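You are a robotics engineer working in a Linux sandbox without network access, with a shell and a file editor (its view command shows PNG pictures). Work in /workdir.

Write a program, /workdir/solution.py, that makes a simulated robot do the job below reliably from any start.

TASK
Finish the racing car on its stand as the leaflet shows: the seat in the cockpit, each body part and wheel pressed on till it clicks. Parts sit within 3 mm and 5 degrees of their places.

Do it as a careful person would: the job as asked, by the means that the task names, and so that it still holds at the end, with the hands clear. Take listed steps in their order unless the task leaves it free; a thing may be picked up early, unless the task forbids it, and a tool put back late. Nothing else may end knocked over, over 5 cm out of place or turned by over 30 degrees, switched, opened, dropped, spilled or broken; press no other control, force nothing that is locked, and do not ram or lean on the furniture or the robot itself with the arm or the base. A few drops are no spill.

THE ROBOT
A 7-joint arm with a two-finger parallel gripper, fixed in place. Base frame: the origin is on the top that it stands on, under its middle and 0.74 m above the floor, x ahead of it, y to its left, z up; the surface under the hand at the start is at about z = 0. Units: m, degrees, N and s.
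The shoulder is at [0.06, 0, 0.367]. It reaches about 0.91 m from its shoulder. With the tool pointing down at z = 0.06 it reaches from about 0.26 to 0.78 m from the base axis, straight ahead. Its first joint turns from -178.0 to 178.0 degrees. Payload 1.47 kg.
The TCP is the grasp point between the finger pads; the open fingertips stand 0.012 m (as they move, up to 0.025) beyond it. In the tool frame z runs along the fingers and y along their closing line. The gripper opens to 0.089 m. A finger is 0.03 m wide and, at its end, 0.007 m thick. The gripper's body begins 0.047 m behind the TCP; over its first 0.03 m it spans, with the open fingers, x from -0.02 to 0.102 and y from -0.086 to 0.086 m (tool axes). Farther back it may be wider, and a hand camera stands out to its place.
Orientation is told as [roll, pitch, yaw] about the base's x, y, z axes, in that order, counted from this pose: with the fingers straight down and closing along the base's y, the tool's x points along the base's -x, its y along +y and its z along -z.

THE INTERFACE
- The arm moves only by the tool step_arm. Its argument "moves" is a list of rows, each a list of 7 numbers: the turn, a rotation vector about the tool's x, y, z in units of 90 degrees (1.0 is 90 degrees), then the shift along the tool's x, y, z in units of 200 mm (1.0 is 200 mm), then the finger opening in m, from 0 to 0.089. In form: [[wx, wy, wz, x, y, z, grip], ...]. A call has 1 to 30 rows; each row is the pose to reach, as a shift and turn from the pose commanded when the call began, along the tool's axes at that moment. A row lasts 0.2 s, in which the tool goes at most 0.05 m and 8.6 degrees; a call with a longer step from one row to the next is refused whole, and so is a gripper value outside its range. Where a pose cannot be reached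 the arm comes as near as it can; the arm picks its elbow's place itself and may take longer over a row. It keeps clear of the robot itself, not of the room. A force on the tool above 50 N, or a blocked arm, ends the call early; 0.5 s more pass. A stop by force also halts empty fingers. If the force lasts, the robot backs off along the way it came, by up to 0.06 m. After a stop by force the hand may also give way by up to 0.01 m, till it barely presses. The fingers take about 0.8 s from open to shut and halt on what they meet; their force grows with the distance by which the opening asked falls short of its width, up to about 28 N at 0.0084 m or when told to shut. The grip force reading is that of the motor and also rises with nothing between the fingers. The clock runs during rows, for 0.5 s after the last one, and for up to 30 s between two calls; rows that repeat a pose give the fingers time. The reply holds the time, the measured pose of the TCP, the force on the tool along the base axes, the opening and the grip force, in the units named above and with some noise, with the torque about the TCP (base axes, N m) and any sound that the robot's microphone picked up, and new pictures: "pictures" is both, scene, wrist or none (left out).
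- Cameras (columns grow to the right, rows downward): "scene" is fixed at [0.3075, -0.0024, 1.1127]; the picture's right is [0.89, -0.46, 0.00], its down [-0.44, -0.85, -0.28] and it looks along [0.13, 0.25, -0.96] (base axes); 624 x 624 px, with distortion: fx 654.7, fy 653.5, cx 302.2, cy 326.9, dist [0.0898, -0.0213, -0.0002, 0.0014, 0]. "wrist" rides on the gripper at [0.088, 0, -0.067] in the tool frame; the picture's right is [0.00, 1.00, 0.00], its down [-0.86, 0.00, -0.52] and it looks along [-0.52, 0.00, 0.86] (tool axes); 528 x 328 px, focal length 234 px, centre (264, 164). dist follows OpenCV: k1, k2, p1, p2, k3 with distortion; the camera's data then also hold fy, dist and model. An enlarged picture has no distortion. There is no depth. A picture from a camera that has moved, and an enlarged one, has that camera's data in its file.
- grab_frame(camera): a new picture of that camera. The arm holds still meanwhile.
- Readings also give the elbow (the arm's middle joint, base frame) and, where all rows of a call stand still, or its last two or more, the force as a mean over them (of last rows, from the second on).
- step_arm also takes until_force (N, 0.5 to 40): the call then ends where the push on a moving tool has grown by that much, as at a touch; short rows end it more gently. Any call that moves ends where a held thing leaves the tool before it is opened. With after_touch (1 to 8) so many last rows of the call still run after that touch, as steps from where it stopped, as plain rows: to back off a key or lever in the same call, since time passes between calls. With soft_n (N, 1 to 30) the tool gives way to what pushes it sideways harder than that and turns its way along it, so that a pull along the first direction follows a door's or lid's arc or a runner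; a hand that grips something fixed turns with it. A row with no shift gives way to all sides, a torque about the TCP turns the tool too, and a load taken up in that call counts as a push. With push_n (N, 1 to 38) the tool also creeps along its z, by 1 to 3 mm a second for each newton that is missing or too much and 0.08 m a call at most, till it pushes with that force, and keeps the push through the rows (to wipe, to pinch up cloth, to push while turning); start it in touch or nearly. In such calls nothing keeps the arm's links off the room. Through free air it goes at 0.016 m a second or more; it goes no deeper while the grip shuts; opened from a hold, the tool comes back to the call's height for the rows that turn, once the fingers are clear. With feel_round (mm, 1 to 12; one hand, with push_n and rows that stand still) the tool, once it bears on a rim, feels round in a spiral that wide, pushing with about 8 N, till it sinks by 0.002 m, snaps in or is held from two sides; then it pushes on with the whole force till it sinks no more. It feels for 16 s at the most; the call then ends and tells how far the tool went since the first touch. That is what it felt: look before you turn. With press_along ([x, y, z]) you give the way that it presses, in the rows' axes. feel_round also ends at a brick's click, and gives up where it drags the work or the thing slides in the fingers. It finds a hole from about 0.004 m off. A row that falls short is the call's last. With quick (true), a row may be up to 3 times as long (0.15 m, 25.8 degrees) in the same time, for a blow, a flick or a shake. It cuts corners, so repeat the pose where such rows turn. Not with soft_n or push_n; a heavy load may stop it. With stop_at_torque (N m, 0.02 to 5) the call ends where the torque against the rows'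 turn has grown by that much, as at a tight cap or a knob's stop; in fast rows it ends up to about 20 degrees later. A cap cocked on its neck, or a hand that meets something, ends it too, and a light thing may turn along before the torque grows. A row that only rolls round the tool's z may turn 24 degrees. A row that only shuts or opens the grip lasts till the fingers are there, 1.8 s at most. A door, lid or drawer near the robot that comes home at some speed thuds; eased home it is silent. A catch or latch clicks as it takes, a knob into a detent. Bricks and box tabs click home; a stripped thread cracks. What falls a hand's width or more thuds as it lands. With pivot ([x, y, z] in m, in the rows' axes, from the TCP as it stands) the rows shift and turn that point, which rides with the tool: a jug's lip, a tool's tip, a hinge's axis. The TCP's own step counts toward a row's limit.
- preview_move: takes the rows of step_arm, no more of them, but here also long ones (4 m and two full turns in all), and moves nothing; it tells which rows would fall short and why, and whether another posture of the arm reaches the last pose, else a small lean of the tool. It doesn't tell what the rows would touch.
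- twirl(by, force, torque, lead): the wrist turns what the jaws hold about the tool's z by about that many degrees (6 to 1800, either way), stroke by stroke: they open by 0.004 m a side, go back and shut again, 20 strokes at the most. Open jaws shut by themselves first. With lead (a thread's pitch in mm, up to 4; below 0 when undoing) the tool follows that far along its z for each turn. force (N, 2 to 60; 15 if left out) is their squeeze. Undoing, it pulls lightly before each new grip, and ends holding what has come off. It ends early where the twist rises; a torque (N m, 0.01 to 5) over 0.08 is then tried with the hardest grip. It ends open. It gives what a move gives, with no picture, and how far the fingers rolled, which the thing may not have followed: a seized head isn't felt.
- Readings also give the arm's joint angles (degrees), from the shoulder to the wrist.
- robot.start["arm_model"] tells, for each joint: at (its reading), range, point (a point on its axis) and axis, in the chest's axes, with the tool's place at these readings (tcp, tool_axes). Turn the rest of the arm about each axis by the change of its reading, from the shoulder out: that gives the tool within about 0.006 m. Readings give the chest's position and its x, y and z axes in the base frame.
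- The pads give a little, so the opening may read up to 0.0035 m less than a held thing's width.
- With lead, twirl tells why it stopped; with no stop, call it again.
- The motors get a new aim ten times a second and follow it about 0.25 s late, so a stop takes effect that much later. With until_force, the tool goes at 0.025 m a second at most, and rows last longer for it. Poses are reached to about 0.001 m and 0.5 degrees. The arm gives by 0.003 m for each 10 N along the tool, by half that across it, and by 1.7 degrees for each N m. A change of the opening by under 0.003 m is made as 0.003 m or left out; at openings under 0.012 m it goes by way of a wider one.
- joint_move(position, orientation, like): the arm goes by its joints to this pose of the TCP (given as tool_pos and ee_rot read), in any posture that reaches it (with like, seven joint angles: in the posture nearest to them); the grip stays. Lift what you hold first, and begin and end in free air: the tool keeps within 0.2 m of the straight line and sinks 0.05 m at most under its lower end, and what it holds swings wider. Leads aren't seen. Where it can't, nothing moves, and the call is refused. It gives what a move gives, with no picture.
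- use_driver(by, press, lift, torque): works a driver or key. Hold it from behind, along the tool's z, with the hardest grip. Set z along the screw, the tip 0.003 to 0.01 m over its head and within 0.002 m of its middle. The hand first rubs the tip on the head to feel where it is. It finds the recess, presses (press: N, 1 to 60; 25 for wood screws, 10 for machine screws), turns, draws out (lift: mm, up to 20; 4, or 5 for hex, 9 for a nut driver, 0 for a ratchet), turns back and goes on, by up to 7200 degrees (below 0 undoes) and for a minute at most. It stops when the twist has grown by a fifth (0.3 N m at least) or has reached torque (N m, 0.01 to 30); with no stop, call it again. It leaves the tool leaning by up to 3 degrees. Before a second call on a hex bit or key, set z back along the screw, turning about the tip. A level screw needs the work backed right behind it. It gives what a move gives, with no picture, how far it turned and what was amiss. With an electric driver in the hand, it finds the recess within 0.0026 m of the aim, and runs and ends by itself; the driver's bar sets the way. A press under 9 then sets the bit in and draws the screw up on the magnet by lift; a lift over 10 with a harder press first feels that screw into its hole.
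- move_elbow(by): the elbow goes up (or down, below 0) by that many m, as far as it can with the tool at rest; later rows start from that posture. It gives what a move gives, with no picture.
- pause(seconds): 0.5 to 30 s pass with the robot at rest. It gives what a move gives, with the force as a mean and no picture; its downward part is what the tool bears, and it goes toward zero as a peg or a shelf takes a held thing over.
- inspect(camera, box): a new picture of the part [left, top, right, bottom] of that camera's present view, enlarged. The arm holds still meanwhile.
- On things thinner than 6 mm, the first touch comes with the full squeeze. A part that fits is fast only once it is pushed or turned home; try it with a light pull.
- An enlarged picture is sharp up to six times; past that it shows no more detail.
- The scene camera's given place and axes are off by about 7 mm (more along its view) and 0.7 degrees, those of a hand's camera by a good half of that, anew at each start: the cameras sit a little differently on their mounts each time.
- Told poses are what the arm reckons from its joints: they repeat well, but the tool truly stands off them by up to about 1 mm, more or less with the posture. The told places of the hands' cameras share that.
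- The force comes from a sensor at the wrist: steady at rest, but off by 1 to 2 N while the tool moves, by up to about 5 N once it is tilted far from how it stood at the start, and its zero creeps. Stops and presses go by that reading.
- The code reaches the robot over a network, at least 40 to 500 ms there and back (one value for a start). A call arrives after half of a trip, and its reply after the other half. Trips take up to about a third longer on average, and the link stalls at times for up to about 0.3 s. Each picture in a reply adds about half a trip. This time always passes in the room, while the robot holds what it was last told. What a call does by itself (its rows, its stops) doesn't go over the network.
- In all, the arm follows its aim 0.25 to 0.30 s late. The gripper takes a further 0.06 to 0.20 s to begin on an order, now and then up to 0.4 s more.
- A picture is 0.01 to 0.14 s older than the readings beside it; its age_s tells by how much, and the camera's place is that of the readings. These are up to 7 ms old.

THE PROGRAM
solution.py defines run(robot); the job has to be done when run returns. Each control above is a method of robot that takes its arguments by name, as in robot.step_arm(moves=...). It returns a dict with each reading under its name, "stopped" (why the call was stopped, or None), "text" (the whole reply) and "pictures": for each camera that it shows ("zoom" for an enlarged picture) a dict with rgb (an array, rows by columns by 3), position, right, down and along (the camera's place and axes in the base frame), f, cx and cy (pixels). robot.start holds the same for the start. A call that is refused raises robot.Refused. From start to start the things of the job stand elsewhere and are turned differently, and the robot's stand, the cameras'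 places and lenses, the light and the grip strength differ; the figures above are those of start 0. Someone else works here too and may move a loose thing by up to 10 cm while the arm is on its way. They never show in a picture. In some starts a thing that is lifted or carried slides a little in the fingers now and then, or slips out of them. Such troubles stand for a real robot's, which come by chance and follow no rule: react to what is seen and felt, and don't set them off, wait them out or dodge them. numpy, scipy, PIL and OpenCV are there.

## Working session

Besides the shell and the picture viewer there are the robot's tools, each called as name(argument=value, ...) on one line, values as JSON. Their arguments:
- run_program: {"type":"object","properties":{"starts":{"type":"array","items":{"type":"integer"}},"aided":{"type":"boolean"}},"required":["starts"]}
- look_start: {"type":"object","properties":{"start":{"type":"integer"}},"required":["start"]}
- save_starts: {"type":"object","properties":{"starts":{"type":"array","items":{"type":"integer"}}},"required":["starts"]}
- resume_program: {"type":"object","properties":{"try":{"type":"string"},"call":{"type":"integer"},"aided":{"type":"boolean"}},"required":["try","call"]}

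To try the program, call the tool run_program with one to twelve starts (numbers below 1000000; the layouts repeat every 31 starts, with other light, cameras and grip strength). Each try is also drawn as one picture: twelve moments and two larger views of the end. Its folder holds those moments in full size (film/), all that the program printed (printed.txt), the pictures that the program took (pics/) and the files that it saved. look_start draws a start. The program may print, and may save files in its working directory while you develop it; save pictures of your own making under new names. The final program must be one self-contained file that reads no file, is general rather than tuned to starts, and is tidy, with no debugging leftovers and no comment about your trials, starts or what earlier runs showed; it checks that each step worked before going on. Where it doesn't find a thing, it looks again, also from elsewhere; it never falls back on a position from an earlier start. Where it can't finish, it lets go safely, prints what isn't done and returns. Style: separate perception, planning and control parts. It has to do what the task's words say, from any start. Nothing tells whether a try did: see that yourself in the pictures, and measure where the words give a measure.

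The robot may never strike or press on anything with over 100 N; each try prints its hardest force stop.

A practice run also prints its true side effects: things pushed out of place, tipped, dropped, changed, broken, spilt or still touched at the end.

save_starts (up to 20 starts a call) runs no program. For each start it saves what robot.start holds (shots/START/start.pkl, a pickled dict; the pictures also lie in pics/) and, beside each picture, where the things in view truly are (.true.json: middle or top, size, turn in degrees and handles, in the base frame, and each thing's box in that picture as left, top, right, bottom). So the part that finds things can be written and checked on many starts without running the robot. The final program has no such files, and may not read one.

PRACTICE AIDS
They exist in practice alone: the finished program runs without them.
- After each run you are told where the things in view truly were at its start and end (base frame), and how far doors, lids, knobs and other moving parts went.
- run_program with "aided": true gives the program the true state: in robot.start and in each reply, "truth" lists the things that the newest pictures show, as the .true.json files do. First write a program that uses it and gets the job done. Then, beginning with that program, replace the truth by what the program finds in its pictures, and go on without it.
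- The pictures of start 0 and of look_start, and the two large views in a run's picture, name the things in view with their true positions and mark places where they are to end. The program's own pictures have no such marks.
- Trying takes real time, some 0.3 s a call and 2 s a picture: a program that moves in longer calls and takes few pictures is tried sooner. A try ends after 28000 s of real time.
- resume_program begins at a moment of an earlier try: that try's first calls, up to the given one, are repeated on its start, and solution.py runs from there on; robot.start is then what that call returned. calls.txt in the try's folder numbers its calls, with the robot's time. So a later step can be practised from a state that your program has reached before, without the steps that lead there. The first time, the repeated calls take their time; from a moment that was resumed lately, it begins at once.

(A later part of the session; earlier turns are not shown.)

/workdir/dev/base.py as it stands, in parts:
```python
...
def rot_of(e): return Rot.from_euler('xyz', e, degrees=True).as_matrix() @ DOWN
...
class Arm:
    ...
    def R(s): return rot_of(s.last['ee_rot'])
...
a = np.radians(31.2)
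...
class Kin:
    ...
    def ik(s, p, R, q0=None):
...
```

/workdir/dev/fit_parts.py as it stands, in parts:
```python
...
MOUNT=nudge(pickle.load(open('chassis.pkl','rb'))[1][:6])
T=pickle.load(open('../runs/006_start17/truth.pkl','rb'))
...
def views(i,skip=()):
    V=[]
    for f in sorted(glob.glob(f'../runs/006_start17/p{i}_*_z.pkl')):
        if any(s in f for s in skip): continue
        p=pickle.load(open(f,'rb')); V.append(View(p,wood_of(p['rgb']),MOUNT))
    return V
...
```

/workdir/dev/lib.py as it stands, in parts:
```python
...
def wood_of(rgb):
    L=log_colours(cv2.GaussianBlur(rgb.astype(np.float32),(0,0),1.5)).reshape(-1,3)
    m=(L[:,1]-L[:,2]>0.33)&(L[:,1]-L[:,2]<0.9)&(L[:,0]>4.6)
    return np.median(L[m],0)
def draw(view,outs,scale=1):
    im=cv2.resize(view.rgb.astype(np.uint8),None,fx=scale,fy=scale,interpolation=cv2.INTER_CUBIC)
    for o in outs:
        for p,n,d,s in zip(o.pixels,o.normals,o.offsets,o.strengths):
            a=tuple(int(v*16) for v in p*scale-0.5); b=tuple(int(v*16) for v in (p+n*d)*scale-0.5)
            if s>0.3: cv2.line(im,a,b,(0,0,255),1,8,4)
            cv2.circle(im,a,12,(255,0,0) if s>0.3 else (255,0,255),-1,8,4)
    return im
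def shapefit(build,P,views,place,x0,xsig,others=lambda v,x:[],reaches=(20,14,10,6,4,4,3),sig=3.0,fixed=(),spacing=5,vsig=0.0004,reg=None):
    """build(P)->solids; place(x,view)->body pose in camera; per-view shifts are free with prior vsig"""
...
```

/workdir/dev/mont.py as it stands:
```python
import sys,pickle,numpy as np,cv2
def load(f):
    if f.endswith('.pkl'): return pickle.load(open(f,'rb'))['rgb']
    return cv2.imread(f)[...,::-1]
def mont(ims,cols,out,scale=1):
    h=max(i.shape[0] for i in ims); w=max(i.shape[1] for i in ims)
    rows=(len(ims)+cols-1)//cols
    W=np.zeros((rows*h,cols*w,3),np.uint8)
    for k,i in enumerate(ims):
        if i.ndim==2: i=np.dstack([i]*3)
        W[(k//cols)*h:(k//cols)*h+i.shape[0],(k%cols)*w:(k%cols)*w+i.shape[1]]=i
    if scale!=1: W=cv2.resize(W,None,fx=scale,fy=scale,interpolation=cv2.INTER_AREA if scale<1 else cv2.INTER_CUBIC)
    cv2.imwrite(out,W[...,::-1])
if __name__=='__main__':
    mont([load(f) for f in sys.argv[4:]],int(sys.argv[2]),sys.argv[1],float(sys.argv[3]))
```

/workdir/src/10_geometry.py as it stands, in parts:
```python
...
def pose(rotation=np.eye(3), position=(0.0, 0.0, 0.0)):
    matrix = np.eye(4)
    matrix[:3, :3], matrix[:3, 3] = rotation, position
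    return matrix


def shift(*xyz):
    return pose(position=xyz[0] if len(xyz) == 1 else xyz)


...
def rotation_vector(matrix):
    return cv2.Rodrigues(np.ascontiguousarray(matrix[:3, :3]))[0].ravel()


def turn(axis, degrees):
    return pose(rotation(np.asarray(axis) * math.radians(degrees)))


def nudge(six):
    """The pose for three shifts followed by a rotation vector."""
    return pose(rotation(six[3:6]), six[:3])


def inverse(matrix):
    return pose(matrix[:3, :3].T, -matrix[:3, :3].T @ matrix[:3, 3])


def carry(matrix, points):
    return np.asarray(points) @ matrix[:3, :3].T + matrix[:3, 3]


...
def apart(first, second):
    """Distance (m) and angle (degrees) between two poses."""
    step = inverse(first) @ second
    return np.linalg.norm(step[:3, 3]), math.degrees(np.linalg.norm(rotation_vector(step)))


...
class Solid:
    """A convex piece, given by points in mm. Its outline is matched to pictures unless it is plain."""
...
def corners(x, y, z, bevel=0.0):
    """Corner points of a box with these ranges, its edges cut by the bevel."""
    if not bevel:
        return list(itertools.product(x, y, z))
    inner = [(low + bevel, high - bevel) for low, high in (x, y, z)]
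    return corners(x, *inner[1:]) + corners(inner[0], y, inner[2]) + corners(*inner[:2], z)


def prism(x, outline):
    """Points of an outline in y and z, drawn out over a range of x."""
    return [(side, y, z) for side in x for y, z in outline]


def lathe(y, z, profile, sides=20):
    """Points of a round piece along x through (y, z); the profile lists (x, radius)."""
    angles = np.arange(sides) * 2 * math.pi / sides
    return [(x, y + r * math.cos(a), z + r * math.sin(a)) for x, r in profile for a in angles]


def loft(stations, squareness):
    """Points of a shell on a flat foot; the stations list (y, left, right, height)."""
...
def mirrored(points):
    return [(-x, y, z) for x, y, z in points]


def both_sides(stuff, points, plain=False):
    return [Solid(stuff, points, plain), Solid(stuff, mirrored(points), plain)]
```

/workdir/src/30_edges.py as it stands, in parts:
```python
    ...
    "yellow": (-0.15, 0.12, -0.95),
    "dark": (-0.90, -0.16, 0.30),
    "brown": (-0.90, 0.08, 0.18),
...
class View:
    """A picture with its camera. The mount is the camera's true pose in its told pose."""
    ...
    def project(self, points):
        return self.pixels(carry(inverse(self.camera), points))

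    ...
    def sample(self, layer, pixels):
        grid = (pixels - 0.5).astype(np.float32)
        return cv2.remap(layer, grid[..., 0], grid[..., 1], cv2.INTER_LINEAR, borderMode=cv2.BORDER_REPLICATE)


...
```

View /workdir/v/a.png

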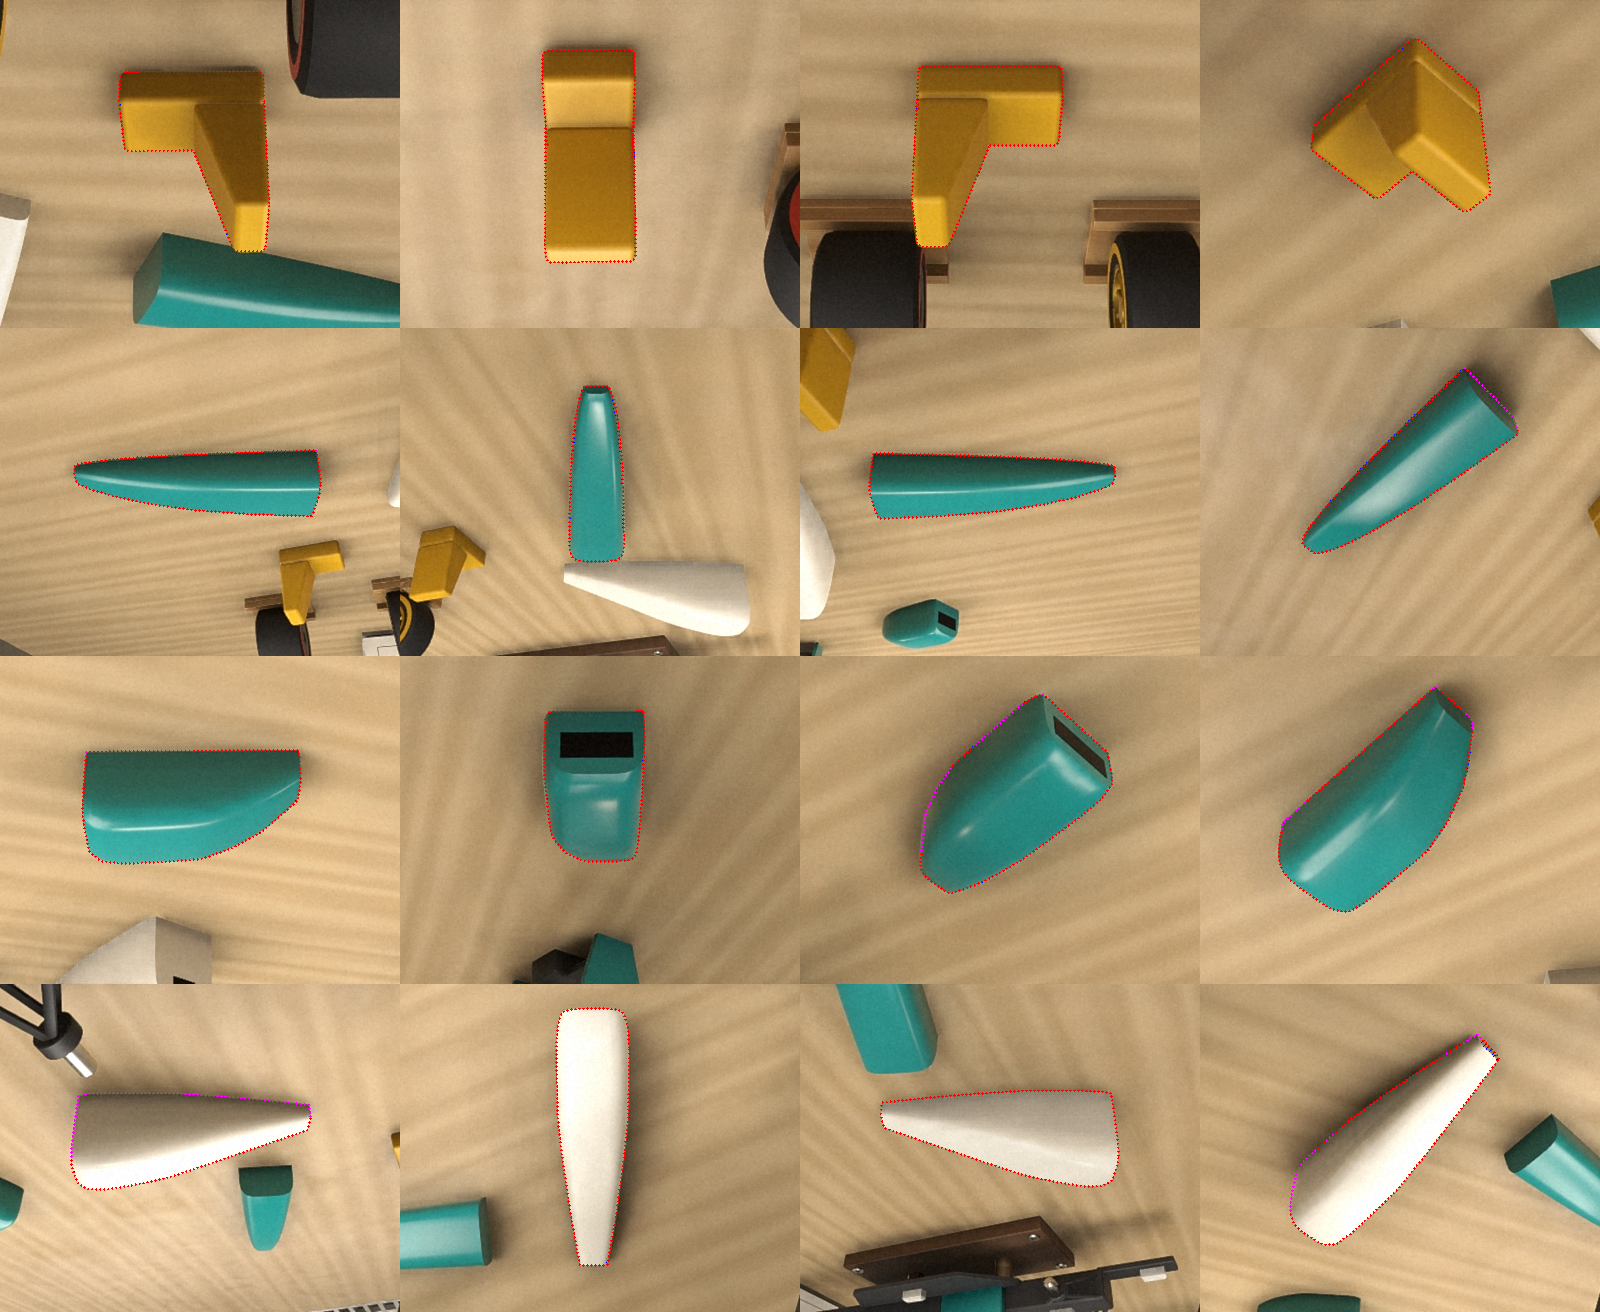

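```bash
cd /workdir/dev; python3 fit_parts.py spoiler foil ytyre rtyre | grep -v 'reach [12864]'
```

```text
spoiler [0.057, 0.027, 0.041]
reach 3 n 2215 med 0.16 strong 0.65
reach 3 n 2205 med 0.15 strong 0.64
xi=26.08, xo=28.24, a0=-6.99(?0.4), a1=9.51(?0.5), b1=13.54(?0.4), bz1=19.00(?1.4), c1=13.59(?0.4), cz1=40.69, c0=-13.11(?0.4), cz0=38.68, b0=-13.08(?0.4), bz0=20.21(?0.9), my0=-11.14(?0.3), mz0=28.85, my1=1.43(?0.3), mz1=32.02, ny0=1.88(?0.4), nz0=33.13, ny1=12.55(?0.3), nz1=39.11, t=0.15, kw=7.89, k0=-12.03(?0.4), k1=9.50(?0.5), kh=9.86(?0.3), r0=-6.68(?0.4), r1=8.23(?0.5), rz0=9.13(?0.3), rz1=9.78(?0.6)
x [-0.046  0.057  4.379 -0.04 ] view shifts rms [0.101 0.202 0.039]
foil [0.105, 0.029, 0.015]
reach 3 n 1433 med 0.16 strong 0.78
reach 3 n 1431 med 0.16 strong 0.77
kw=7.97, k0=-9.58(?0.4), k1=12.31(?0.4), kh=12.98(?0.4), mx=8.11, xi=49.93, xo=52.32, m0=-13.33(?0.4), mz0=0.65(?0.3), m1=3.35(?0.4), mz1=3.60(?0.4), fx=13.13, f0=3.39(?0.4), fz0=4.64(?0.3), f1=12.78(?0.4), fz1=10.52(?0.4), a0=-14.47(?0.4), a1=13.94(?0.6), a2=14.19(?0.4), az=14.78(?0.5), a3=-2.17(?1.1), az3=13.17(?0.6), az0=6.09(?0.6)
x [ 0.163 -0.293 -1.835 -0.1  ] view shifts rms [0.104 0.085 0.008]
ytyre [0.042, 0.042, 0.02]
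reach 3 n 1136 med 0.8 strong 0.72
reach 3 n 1137 med 0.69 strong 0.7
w=10.49, r=20.69, b=3.61, c=5.13, z=25.11(?0.3)
x [ 0.574 -0.506 -1.187  0.025] view shifts rms [0.251 0.222 0.04 ]
rtyre [0.042, 0.042, 0.026]
reach 3 n 965 med 0.3 strong 0.81
reach 3 n 965 med 0.25 strong 0.81
w=13.66, r=20.87, b=5.13(?0.3), c=2.13, z=23.58(?0.3)
x [ 0.27  -0.783 -0.314 -0.01 ] view shifts rms [0.244 0.152 0.034]
```

View /workdir/v/a.png

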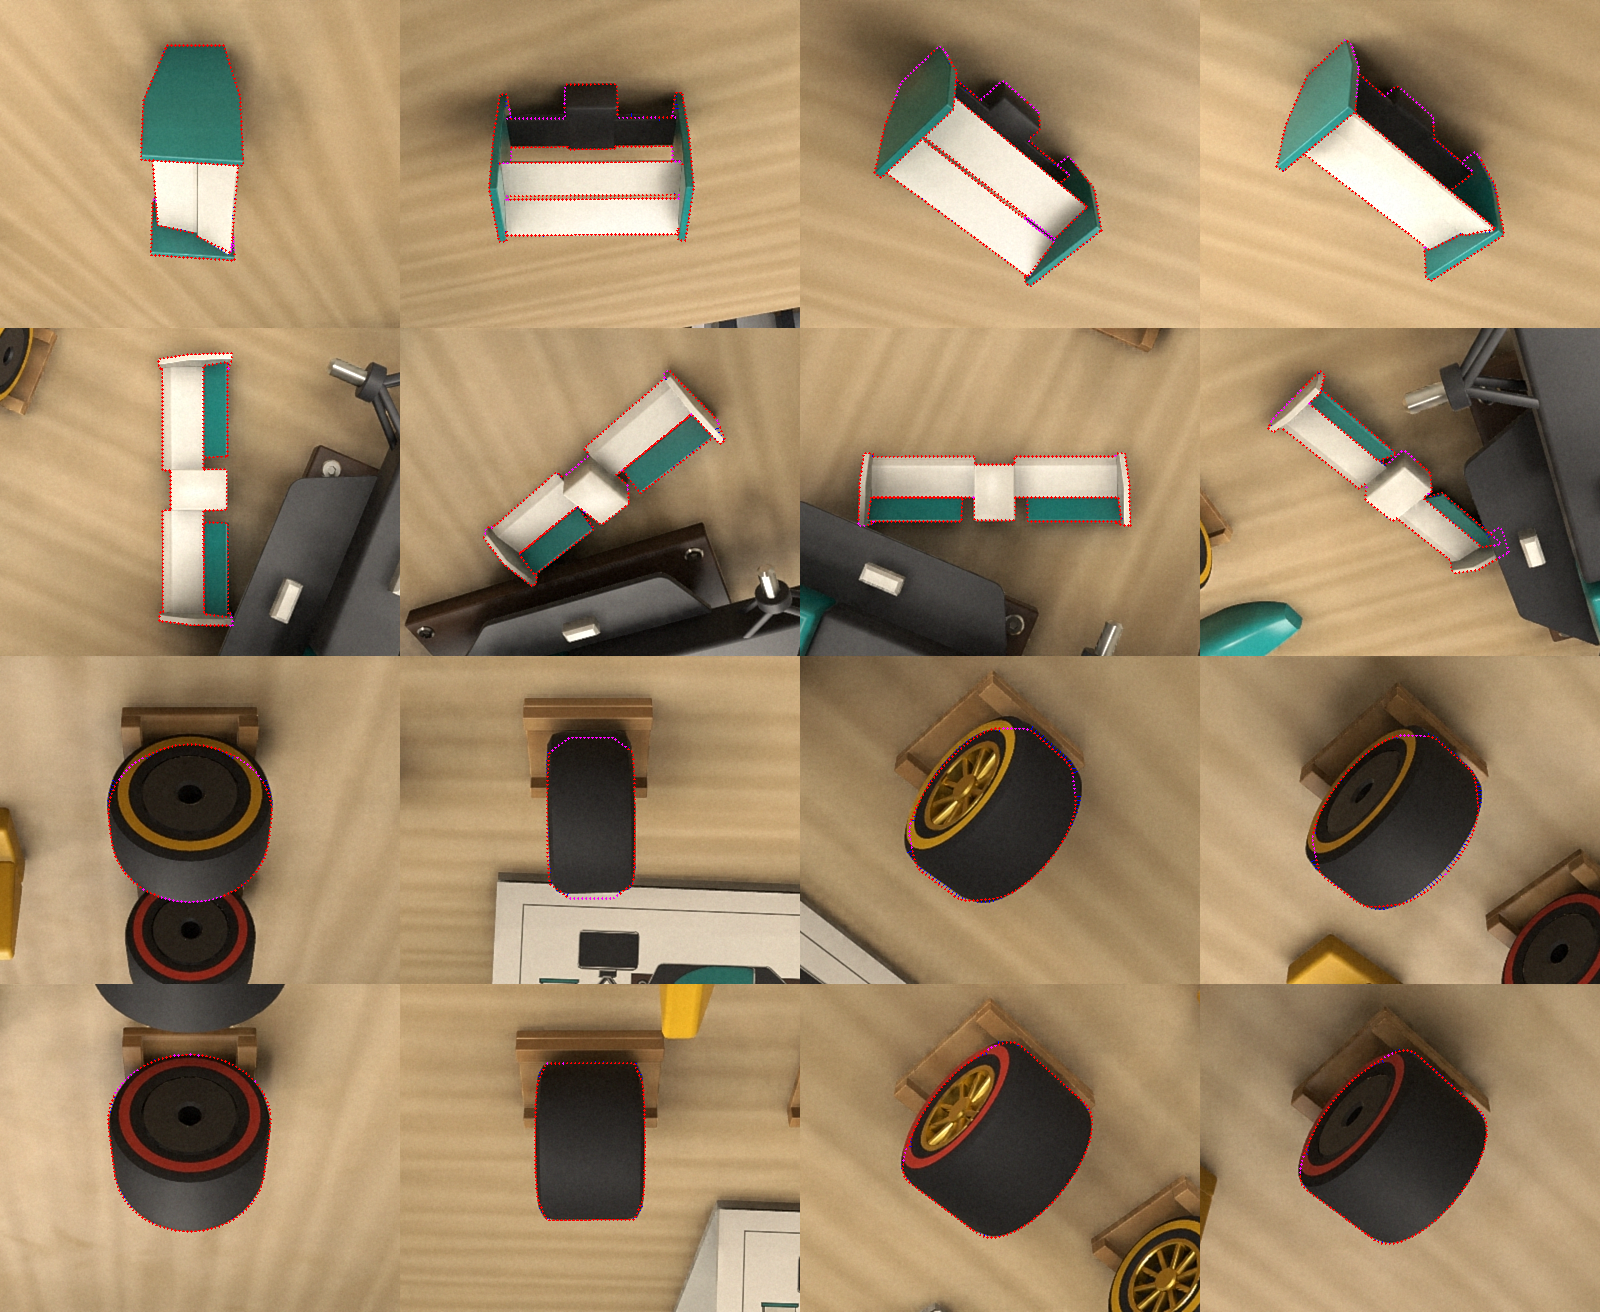

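```bash
cd /workdir/dev; sed -i 's/    "dark": (-0.90/    "red": (-1.00, 0.75, 0.15),\n    "dark": (-0.90/' ../src/30_edges.py
cat > fit_more.py <<'EOF'
from fit_parts import *
def tyre(col):
    def f(p):
        w=p['w'];r=p['r'];z=p['z']
        S=[Solid('dark',lathe(0,z,[(-w,r-p['b']),(-w+p['c'],r),(w-p['c'],r),(w,r-p['b'])],32))]
        S+=both_sides(col,lathe(0,z,[(w-0.1,p['ro']),(w+0.05,p['ro'])],32))+both_sides('dark',lathe(0,z,[(w-0.1,p['ri']),(w+0.1,p['ri'])],32))
        return S
    return f
ims=[]
for i,col,w in((9,'yellow',10),(10,'red',13)):
    V=views(i); t=T[i]
    def place(x,v): return inverse(v.camera)@shift(t['centre'][0]+x[0],t['centre'][1]+x[1],0.024)@turn(EZ,t['yaw']+np.degrees(x[2]))@turn(EY,np.degrees(x[3]))
    P,x,outs,sh=shapefit(tyre(col),dict(w=w,r=21,b=2,c=1.5,z=0,ro=18.5,ri=15.5),V,place,np.zeros(4),np.array([.001,.001,.02,.04]),reaches=(10,8,6,4,4,3,3),spacing=4,vsig=0.0002,sig=1.0)
    ims+=[draw(V[j],[outs[j]])[:,64:464] for j in (0,3)]
def tip(w): return 12+np.sqrt(55**2-(w/2-9)**2)-42
def finger(p):
    S=[Solid('dark',corners((0,p['pt']),(-p['pw'],p['pw']),(-p['pl'],-p['pe']),0.5)),Solid('dark',corners((p['pt'],p['t']),(-p['w'],p['w']),(-p['l'],p['e']))),
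       Solid('dark',corners((p['t']-1,p['t2']),(-p['w2'],p['w2']),(-p['l']-8,-p['l2'])))]
    return S
V=[];W=[]
for g in (89,60,45,30,20,12):
    for k in 'wz':
        p=pickle.load(open(f'../runs/007_start17/f{g}_{k}.pkl','rb')); 
        if k=='w': wood=wood_of(p['rgb'])
        for side in (1,-1):
            v=View(p,wood,MOUNT); v.g=g; v.side=side; V.append(v)
CAM=pose(np.array([[0,1,0],[-np.cos(.5436),0,-np.sin(.5436)],[-np.sin(.5436),0,np.cos(.5436)]]).T,[0.088,0,-0.067])
import base,json
for s in range(3):
    d=pickle.load(open(f'../shots/{s}/start.pkl','rb')); v=View(d['pictures']['wrist'],0); C=inverse(pose(base.rot_of(d['ee_rot']),d['tool_pos']))@v.told; print(np.round(C[:3].ravel(),4))
def place(x,v): return inverse(CAM@MOUNT)@shift(x[:3])@turn(EZ,90*v.side)@shift(v.g/2000,0,tip(v.g)/1000)
def others(v,x): return [([Solid('dark',corners((0,45),(-18,18),(-75,-42)))],place(x,v))]
P,x,outs,sh=shapefit(finger,dict(pt=1.5,pw=14,pl=40,pe=1,t=7,w=15,l=42,e=0,t2=13,w2=9,l2=20),V,place,np.zeros(3),np.array([.0005]*3),others,reaches=(10,8,6,4,4,3,3),spacing=3,vsig=0.0001,sig=3.0,fixed=('pt',))
print(sh.reshape(6,4,3).mean(1)*1000)
ims+=[draw(V[j],[outs[j],outs[j+1]])[:,64:464] for j in (0,8,10,18)]
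mont(ims,4,'../v/a.png')
EOF
python3 fit_more.py | grep -v 'reach [12864]'
cat > overlay_scene.py <<'EOF'
from lib import *
import base,json
def wire(im,p,solids,T,col):
    for s in solids:
        X=carry(T,s.points); R=np.array([p['right'],p['down'],p['along']])
        uv=cv2.projectPoints((X-p['position'])@R.T,np.zeros(3),np.zeros(3),np.array([[p['f'],0,p['cx']],[0,p.get('fy',p['f']),p['cy']],[0,0,1]]),np.array(p.get('dist',np.zeros(5)),float))[0][:,0]
        cv2.polylines(im,[cv2.convexHull((uv*16).astype(np.int32))],True,col,1,cv2.LINE_AA,4)
G=[Solid('dark',corners((-38,38),(-52,52),(-150,-70))),Solid('dark',corners((-20,20),(-86,86),(-80,-40))),Solid('dark',corners((74,104),(-15,15),(-88,-55))),Solid('dark',corners((-62,-38),(-20,20),(-125,-80))),Solid('dark',corners((-45,45),(-45,45),(-280,-150)))]
PL=[Solid('dark',corners((-230,150),(-100,220),(70,100)))]
ims=[]
for s in map(int,sys.argv[1:]):
    d=pickle.load(open(f'../shots/{s}/start.pkl','rb')); p=d['pictures']['scene']; im=p['rgb'].copy()
    wire(im,p,G,pose(base.rot_of(d['ee_rot']),d['tool_pos']),(255,0,0)); wire(im,p,PL,np.eye(4),(0,255,0)); ims.append(im)
mont(ims,3,'../v/b.png',0.85)
EOF
python3 overlay_scene.py 14 26 9 24 15 29
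```

```text
reach 3 n 2256 med 0.24 strong 0.78
reach 3 n 2257 med 0.23 strong 0.78
w=10.51, r=20.88, b=2.49, c=2.06, z=-0.65, ro=18.05, ri=15.25
x [  0.637  -0.74   -0.295 -29.867] view shifts rms [0.083 0.122 0.033]
reach 3 n 1759 med 0.23 strong 0.9
reach 3 n 1760 med 0.23 strong 0.9
w=13.55, r=20.91, b=2.63, c=1.94, z=-0.62, ro=18.03, ri=15.22
x [ 0.276 -0.794 -0.314  1.078] view shifts rms [0.094 0.078 0.029]
[-0.002 -0.856 -0.518  0.089  1.    -0.001 -0.003  0.     0.002 -0.518  0.856 -0.067]
[-0.001 -0.855 -0.518  0.086  1.     0.    -0.002  0.     0.002 -0.518  0.855 -0.068]
[-0.    -0.856 -0.517  0.087  1.    -0.    -0.     0.     0.    -0.517  0.856 -0.068]
reach 3 n 3167 med 0.12 strong 0.22
reach 3 n 3171 med 0.11 strong 0.22
pw=14.05, pl=39.95(?2.8), pe=-0.53(?0.5), t=6.89, w=17.01, l=42.00(?3.0), e=-1.33(?0.6), t2=13.92, w2=8.84(?0.3), l2=19.31(?0.9)
x [0.445 0.053 0.026] view shifts rms [0.018 0.006 0.003]
[[-0.003  0.002  0.002]
 [-0.007  0.     0.001]
 [ 0.001 -0.002 -0.002]
 [ 0.002 -0.004 -0.002]
 [ 0.004 -0.002 -0.001]
 [ 0.004  0.001  0.   ]]
```

View /workdir/v/a.png

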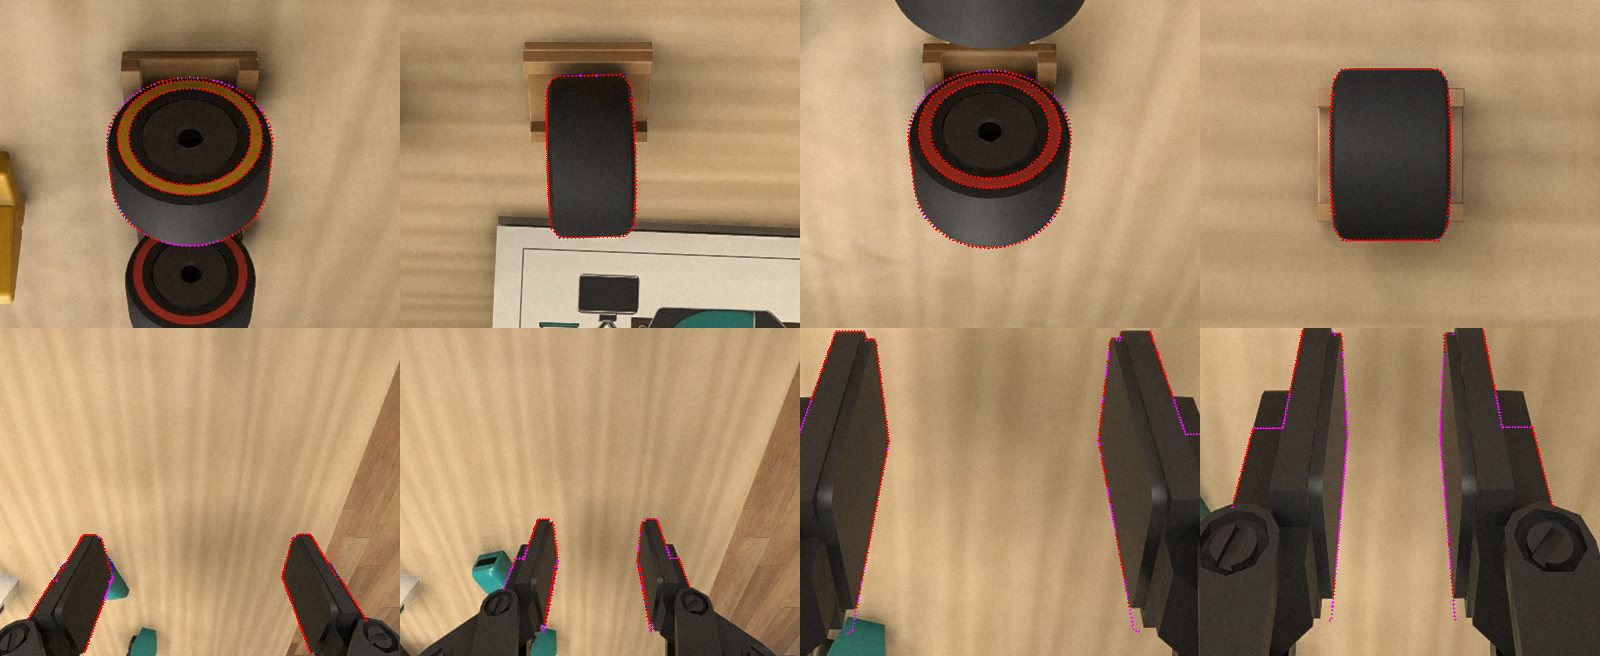

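View /workdir/v/b.png

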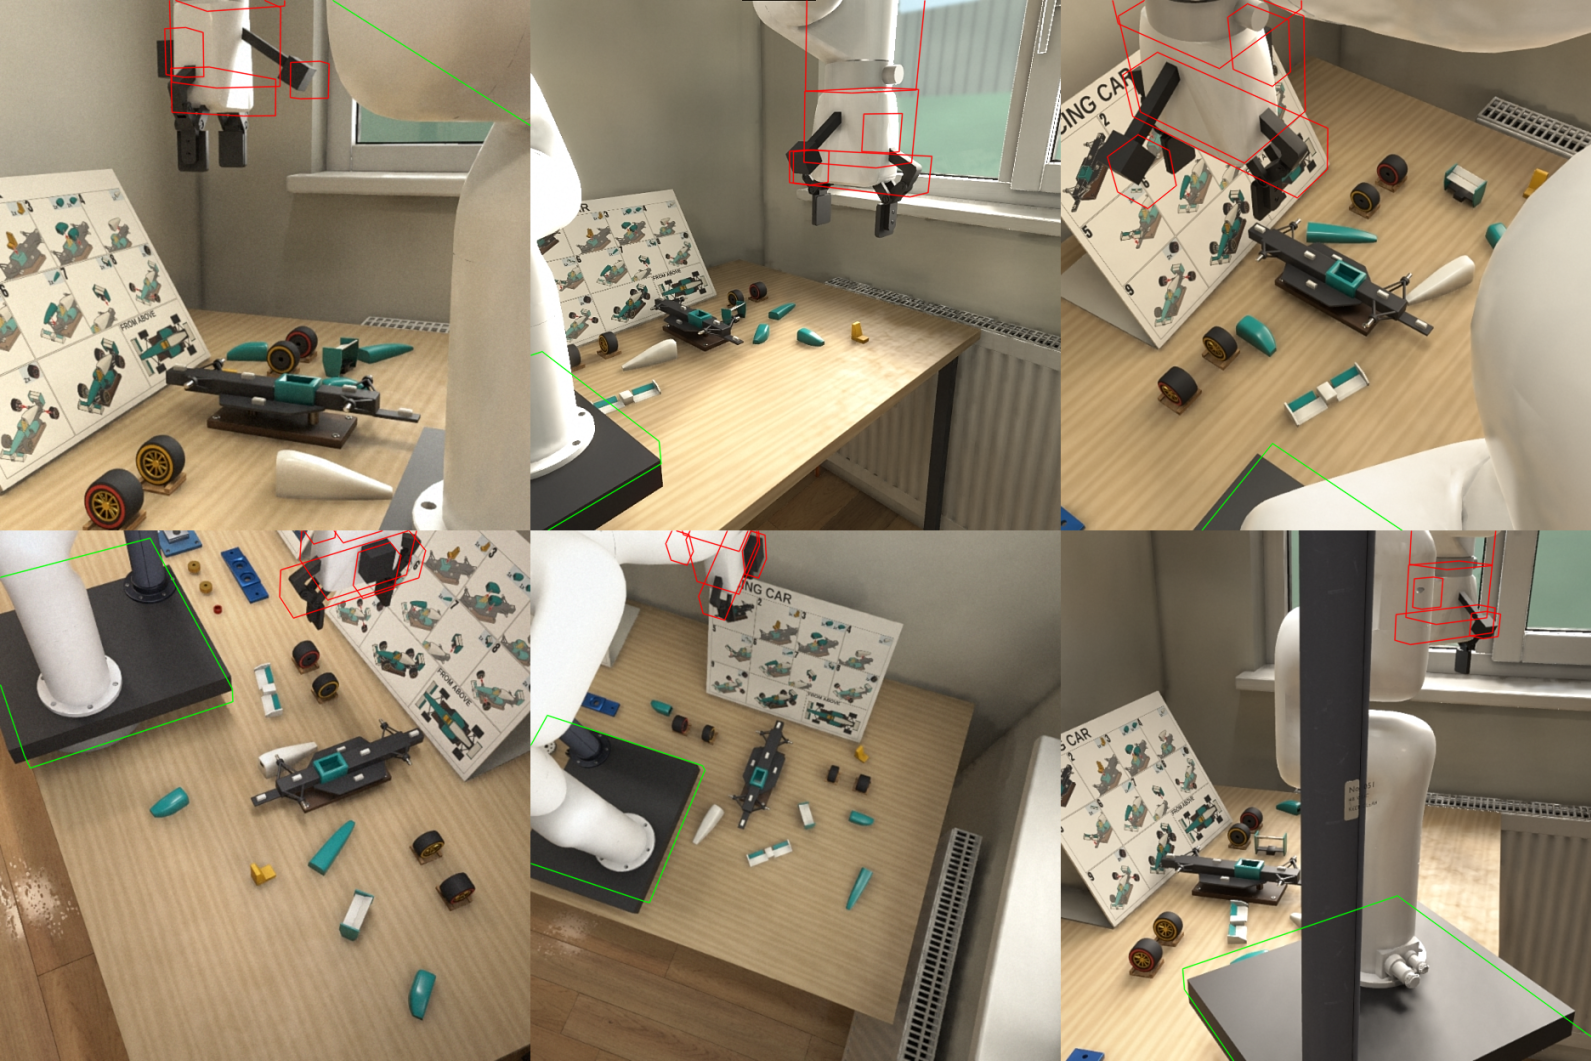

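```bash
cd /workdir/dev; cat > m2.py <<'EOF'
from lib import *
P,x=pickle.load(open('chassis.pkl','rb')); MOUNT=nudge(x[:6]); CAR=shift(.32+x[6],.265+x[7],0)@turn(EZ,np.degrees(x[8]))
def ortho(v,T,z,xr,yr,res=0.1):
    Y,X=np.meshgrid(np.arange(*yr,res)+res/2,np.arange(*xr,res)+res/2)
    return v.sample(v.rgb,v.project(carry(T,np.dstack([X,Y,np.full_like(X,z)])*MM)))
from scipy.signal import find_peaks
for f in ('c00_z1','c01_z1','c05_z1','c07_z1','c08_z1','c12_z1','c10_z1'):
    try: v=View(pickle.load(open(f'../runs/007_start17/{f}.pkl','rb')),0,MOUNT)
    except FileNotFoundError: continue
    im=ortho(v,CAR,55.5,(-16,16),(-40,6))[...,1]
    a=np.diff(cv2.GaussianBlur(im[110:210].mean(0),(0,0),2).ravel()); b=np.diff(cv2.GaussianBlur(im[:,150:330].mean(1),(0,0),2).ravel())
    print(f,inverse(CAR)@v.camera[:,3],'y',-40+0.1*(np.argmin(a[40:110])+41),-40+0.1*(np.argmax(a[370:430])+371),'x',-16+0.1*(np.argmin(b[30:90])+31),-16+0.1*(np.argmax(b[230:290])+231))
# plate corners and leaflet from scene pictures
def ray(s,u,v):
    p=pickle.load(open(f'../shots/{s}/start.pkl','rb'))['pictures']['scene']
    n=cv2.undistortPoints(np.array([[[u,v]]],float),np.array([[p['f'],0,p['cx']],[0,p.get('fy',p['f']),p['cy']],[0,0,1]]),np.array(p.get('dist',np.zeros(5)),float))[0,0]
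    return p['position'],n[0]*p['right']+n[1]*p['down']+p['along']
def at(s,u,v,z): o,d=ray(s,u,v); return o+d*(z-o[2])/d[2]
print('plate',at(0,137,427,.1),at(1,113,431,.1),at(3,149,362,.1),at(15,198,276,.1),at(24,272,172,.1),at(10,128,371,.1),'|',at(15,127,449,.1),at(24,13,254,.1),at(10,211,578,.1),at(13,146,417,.1),at(13,63,229,.1))
for z in (.06,.07): print(at(24,272,187,z),at(26,155,572,z),at(26,155,543,.1))
print('leaf3',at(3,136,199,0),at(3,396,220,0),at(3,102,6,.265),at(3,433,33,.265))
print('leaf1',at(1,154,275,0),at(1,363,211,0),at(1,87,131,.265),at(1,346,58,.265))
print('leaf25',at(25,222,333,0),at(25,509,420,0),at(25,287,128,.265),at(25,584,163,.265))
EOF
python3 m2.py
```

```text
c00_z1 [ 0.002 -0.     0.409  1.   ] y -32.3 0.20000000000000284 x -10.6 10.0
c01_z1 [-0.029 -0.089  0.215  1.   ] y -34.6 0.8000000000000043 x -10.3 10.3
c05_z1 [ 0.064 -0.     0.381  1.   ] y -32.1 0.5 x -10.5 10.200000000000003
c07_z1 [0.082 0.    0.186 1.   ] y -31.9 0.7000000000000028 x -10.5 10.100000000000001
c08_z1 [0.032 0.068 0.215 1.   ] y -32.3 0.4000000000000057 x -10.399999999999999 10.400000000000002
c12_z1 [-0.    -0.06   0.208  1.   ] y -31.799999999999997 -2.5 x -10.399999999999999 10.200000000000003
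c10_z1 [-0.    -0.171  0.331  1.   ] y -29.0 -1.0 x -9.7 10.5
plate [0.144 0.233 0.1  ] [0.15  0.207 0.1  ] [0.139 0.23  0.1  ] [0.143 0.218 0.1  ] [0.127 0.228 0.1  ] [0.141 0.221 0.1  ] | [ 0.147 -0.124  0.1  ] [ 0.127 -0.113  0.1  ] [ 0.138 -0.123  0.1  ] [ 0.138 -0.143  0.1  ] [0.137 0.201 0.1  ]
[0.118 0.231 0.06 ] [ 0.137 -0.121  0.06 ] [ 0.134 -0.132  0.1  ]
[0.126 0.228 0.07 ] [ 0.132 -0.132  0.07 ] [ 0.134 -0.132  0.1  ]
leaf3 [0.067 0.512 0.   ] [0.491 0.498 0.   ] [0.08  0.654 0.265] [0.495 0.639 0.265]
leaf1 [0.266 0.482 0.   ] [0.682 0.483 0.   ] [0.265 0.627 0.265] [0.676 0.626 0.265]
leaf25 [ 0.141  0.494 -0.   ] [0.583 0.506 0.   ] [0.109 0.682 0.265] [0.565 0.685 0.265]
```

```bash
cd /workdir/src; cat > 20_shapes.py <<'EOF'


# ======================================================================
# The kit, in mm. The car's nose points along -y; parts stand on z = 0
# ======================================================================

def span(half, middle=0.0):
    return middle - half, middle + half


def stud(x, y, z):
    return (corners(span(3, x), span(7, y), (z, z + 4.9)) + corners(span(1.5, x), span(5.5, y), (z + 6.4,)))


def axle(y, collar):
    """Collar, stub and wishbones on both sides; the collar's outer face stands at x = collar."""
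    wishbones = corners((10,), span(19, y), (33, 48)) + corners((collar - 5,), span(3, y), span(3, AXLE_HEIGHT))
    return (both_sides("dark", lathe(y, AXLE_HEIGHT, [(collar - 4.75, 5.9), (collar, 5.9)]))
            + both_sides("steel", lathe(y, AXLE_HEIGHT, [(collar, 2.9), (collar + 12.3, 2.9)], 8), plain=True)
            + both_sides("dark", wishbones, plain=True))


def tyre(ring, half):
    return ([Solid("dark", lathe(0, 0, [(-half, 18.4), (2 - half, 20.9), (half - 2, 20.9), (half, 18.4)], 32))]
            + both_sides(ring, lathe(0, 0, [(half - 0.1, 18.05), (half + 0.05, 18.05)], 24))
            + both_sides("dark", lathe(0, 0, [(half - 0.1, 15.25), (half + 0.1, 15.25)], 24)))


def symmetric_loft(stations, squareness):
    return loft([(y, -half, half, height) for y, half, height in stations], squareness)


AXLE_HEIGHT = 49.6
FRONT_AXLE, REAR_AXLE = -82.7, 93.3
FLOOR_PLAN = [(16, -50.6), (41.9, -20.7), (41.9, 57.2), (16, 69.1)]
CHASSIS = [
    Solid("dark", corners(span(7.9), (-144.6, -100), (29.0, 32.7), 0.4)),
    Solid("dark", corners(span(11.85), (-102.5, -38.8), (31.0, 49.5), 1.1)),
    Solid("dark", corners(span(14.8), (5.4, 113.0), (30.7, 49.3), 1.1)),
    Solid("dark", corners(span(9.9), (110, 139.15), (33.5, 49.3), 1.1)),
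    Solid("dark", [(side * x, y, z) for x, y in FLOOR_PLAN for side in (-1, 1) for z in (30.7, 33.25)]),
    Solid("brown", corners(span(33.9), (-73.7, 76.0), (0, 9.1), 0.4)),
    Solid("teal", corners(span(15), (-38.8, -32.15), (33.25, 55.5), 0.9)),
    Solid("teal", corners(span(15), (0.55, 5.4), (33.25, 55.5), 0.9)),
    Solid("teal", corners(span(14), (-37, 4), (33.25, 36.0)), plain=True),
    *both_sides("teal", corners((10.4, 15), (-38.8, 5.4), (33.25, 55.5), 0.9)),
    *[Solid("white", stud(*at)) for at in [(0, -130.8, 32.7), (0, -72.75, 49.5), (0, 41.3, 49.3), (0, 125.25, 49.3),
                                           (28.55, 17.3, 33.25), (-28.55, 17.3, 33.25)]],
    *axle(FRONT_AXLE, 39.9),
    *axle(REAR_AXLE, 35.9),
]
SEAT = [
    Solid("yellow", corners(span(9.9), span(15.85), (0, 8.85), 0.9)),
    Solid("yellow", prism(span(9), [(0.15, 8.5), (15.85, 8.5), (15.9, 34.8), (15, 35.7), (9.7, 35.7), (8.8, 34.8)])
          + prism(span(9.9), [(1.05, 8.5), (14.95, 8.5), (15, 34.8), (9.7, 34.8)])),
]
POD = loft([(y, -12.8, outer, height) for y, outer, height in [
    (-28.4, 10.9, 20.1), (-25.4, 12.15, 22.5), (-19.3, 12.6, 23.05), (-8.1, 12.65, 22.6), (2, 12.6, 21.75),
    (10.15, 10.7, 19.3), (18.3, 7.5, 15.9), (28.4, -0.1, 9.45)]], 4.7)
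NOSE = symmetric_loft([(-50.3, 4.3, 4.5), (-44.3, 6.1, 6.9), (-34.2, 7.85, 9.8), (-20.1, 9.5, 12.85), (0, 11.1, 15.7),
                       (25.2, 12.5, 17.4), (50.3, 13.6, 17.85)], 4.9)
COWL = symmetric_loft([(-50.45, 13.15, 32.9), (-46.4, 14.15, 35.2), (-38.4, 14.7, 35.2), (-26.2, 14.65, 33.0),
                       (-12.1, 14.55, 29.4), (5, 12.9, 23.05), (28.3, 9.85, 14.3), (50.45, 6.05, 6.9)], 4.2)
AEROFOIL = [
    Solid("white", corners(span(8), (-9.6, 12.3), (0, 13), 0.7)),
    *both_sides("white", prism((8, 49.9), [(-13.3, 0.65), (-13.3, 1.65), (3.35, 3.6), (3.35, 2.1)])),
    *both_sides("teal", prism((13.1, 49.9), [(3.4, 4.65), (3.4, 3.45), (12.8, 9.3), (12.8, 10.5)])),
    *both_sides("white", prism((49.9, 52.3), [(-14.45, 0), (14, 0), (14.2, 14.8), (-2.2, 13.2), (-14.45, 6.1)])),
]
SPOILER = [
    *both_sides("teal", prism((26.1, 28.25), [(-7, 0), (9.5, 0), (13.55, 19), (13.6, 40.7), (-13.1, 38.7), (-13.1, 20.2)])),
    Solid("white", prism(span(26.1), [(-11.15, 28.85), (-11.15, 28.5), (1.45, 31.65), (1.45, 32.0)])),
    Solid("white", prism(span(26.1), [(1.9, 33.15), (1.9, 32.8), (12.55, 38.75), (12.55, 39.1)])),
    Solid("dark", corners(span(7.9), (-12.05, 9.5), (0, 9.9), 0.6)),
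    Solid("dark", corners(span(26.1), (-6.7, 8.2), (9.1, 9.8))),
]
SHAPES = {
    "seat": SEAT, "right pod": [Solid("teal", POD)], "left pod": [Solid("teal", mirrored(POD))],
    "cowl": [Solid("white", COWL)], "aerofoil": AEROFOIL, "nose": [Solid("teal", NOSE)], "spoiler": SPOILER,
    "front wheel": tyre("yellow", 10.5), "rear wheel": tyre("red", 13.5),
}
EOF
cat > 60_arm.py <<'EOF'


# ======================================================================
# Control: the arm
# ======================================================================

POINTING_DOWN = np.diag([-1.0, 1.0, -1.0])
FULL_OPENING = 0.089


def tool_pose(position, angles):
    roll, pitch, yaw = angles
    return shift(position) @ turn(EZ, yaw) @ turn(EY, pitch) @ turn(EX, roll) @ pose(POINTING_DOWN)


def tool_angles(tool):
    axes = tool[:3, :3] @ POINTING_DOWN
    return np.degrees([math.atan2(axes[2, 1], axes[2, 2]), -math.asin(axes[2, 0]), math.atan2(axes[1, 0], axes[0, 0])])


def fingertip(opening):
    """How far the fingertips stand beyond the TCP; the fingers swing on links."""
    return math.sqrt(0.055 ** 2 - (opening / 2 - 0.009) ** 2) - 0.030


class Arm:
    def __init__(self, robot):
        self.robot = robot
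        self.grip = FULL_OPENING
        self.read(robot.start)

    def read(self, reply):
        self.reply = reply
        self.tool = tool_pose(reply["tool_pos"], reply["ee_rot"])
        self.joints = np.array(reply["joint angles"], float)
        self.force = np.array(reply["force"], float)
        self.opening = reply["gripper_width"]

    def row(self, target):
        step = inverse(self.tool) @ target
        return [*(rotation_vector(step) / (math.pi / 2)).tolist(), *(step[:3, 3] / 0.2).tolist(), float(self.grip)]

    def rows_to(self, target, speed):
        distance, angle = apart(self.tool, target)
        count = int(min(30, max(1, math.ceil(distance / (0.2 * speed)), math.ceil(angle / 8))))
        *motion, grip = self.row(target)
        return [[value * k / count for value in motion] + [grip] for k in range(1, count + 1)]

    def step(self, rows, **options):
        self.read(self.robot.step_arm(moves=rows, **options))

    def go(self, target, speed=0.2, **options):
        self.step(self.rows_to(target, speed), **options)

    def still(self, rows=2, **options):
        self.step([[0.0] * 6 + [float(self.grip)]] * rows, **options)

    def set_grip(self, opening):
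        self.grip = min(opening, FULL_OPENING)
        self.still()

    def swing(self, target, joints):
        self.read(self.robot.joint_move(position=target[:3, 3].tolist(), orientation=tool_angles(target).tolist(),
                                        like=np.asarray(joints).tolist()))
EOF
cd ..; cat > dev/exp_head.py <<'EOF'

import pickle
from scipy.spatial.transform import Rotation as Rot
class Kin:
EOF
sed -n '/^class Kin/,/^def jgo/p' dev/base.py | sed '1d;$d' >> dev/exp_head.py; cat >> dev/exp_head.py <<'EOF'
def keep(rep, name):
    for c, pic in rep['pictures'].items(): pickle.dump(dict(pic, tool=A.tool, width=A.opening), open(name+'.pkl','wb'))
def jgo(T):
    q,e=K.ik(T[:3,3],T[:3,:3])
    if e>0.002: print('no ik',T[:3,3],e); return False
    A.swing(T,q); return True
def err(T):
    d=T@inverse(A.tool); return np.round((T[:3,3]-A.tool[:3,3])*1000,2), np.round(np.degrees(rotation_vector(d)),2)
def grasp_pose(P, at, closing, width, flip):
    return P@shift(np.array(at)*MM+[0,0,fingertip(width*MM-0.002)])@turn(EZ,closing+180*flip)@pose(POINTING_DOWN)
GR={'racing seat':((0,9,23),90,20),'right side pod':((4,0,2),0,57),'left side pod':((-4,0,2),0,57),'engine cowl':((0,-22,10),90,29),'front aerofoil':((0,1.4,4.5),0,22),'nose cone':((0,8,2),90,25),'tail spoiler':((0,0,14),90,56.5)}
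EOF
cat src/*.py dev/exp_head.py > solution.py; cat >> solution.py <<'EOF'
def run(robot):
    global A,K
    A=Arm(robot); K=Kin(robot.start)
    T=robot.start['truth']['things'] if isinstance(robot.start['truth'],dict) else robot.start['truth']
    cam=robot.start['pictures']['scene']; sv=View(cam,0)
    for t in T:
        if t['name'] not in GR or 'left' in t['name']: continue
        at,cl,w=GR[t['name']]; P=shift(*t['centre'][:2],0)@turn(EZ,t['yaw'])
        G=min((grasp_pose(P,at,cl,w,f) for f in (0,1)),key=lambda G:abs(K.ik(G[:3,3],G[:3,:3])[0][6]))
        A.set_grip(w*MM+0.016); jgo(shift(0,0,0.17)@G); print(t['name'],'swing',*err(shift(0,0,0.17)@G))
        U=shift(0,0,0.04)@G
        for k in range(4): A.go(U); print('  ',*err(U))
        A.go(G,0.08); print('  down',*err(G)); A.go(G); print('  down',*err(G), A.force)
        A.set_grip(0); print('  shut',*err(G),A.opening,A.reply['finger_force'],A.force,A.reply['t']); Gm=A.tool
        A.go(shift(0,0,0.17)@G); print('  lifted',A.opening,A.reply['finger_force'])
        n=t['name'].replace(' ','_')
        keep(robot.grab_frame(camera='wrist'),n+'_w'); keep(robot.inspect(camera='wrist',box=[124,130,404,304]),n+'_h')
        p=np.array([0.48,0.12,0.27]); z=cam['position']-p; z/=np.linalg.norm(z); x=np.array([0,0,1.])-z*z[2]; x/=np.linalg.norm(x)
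        S=pose(np.c_[x,np.cross(z,x),z],p); q,e=K.ik(p,S[:3,:3],[40,10,0,110,-60,120,0]); print(q,e)
        try:
            A.swing(S,q); A.still(); u,v=sv.project(carry(A.tool,[0,0,0.02]))
            keep(robot.inspect(camera='scene',box=[int(u-85),int(v-85),int(u+85),int(v+85)]),n+'_s')
        except robot.Refused as e: print(e)
        jgo(shift(0,0,0.17)@G); A.go(U); A.go(Gm,0.05); A.set_grip(w*MM+0.016); A.go(shift(0,0,0.17)@G)
    print(robot.preview_move(moves=A.rows_to(tool_pose([0.2,0,0.05],[0,0,180]),1)))
EOF
```

```text
(no output)
```

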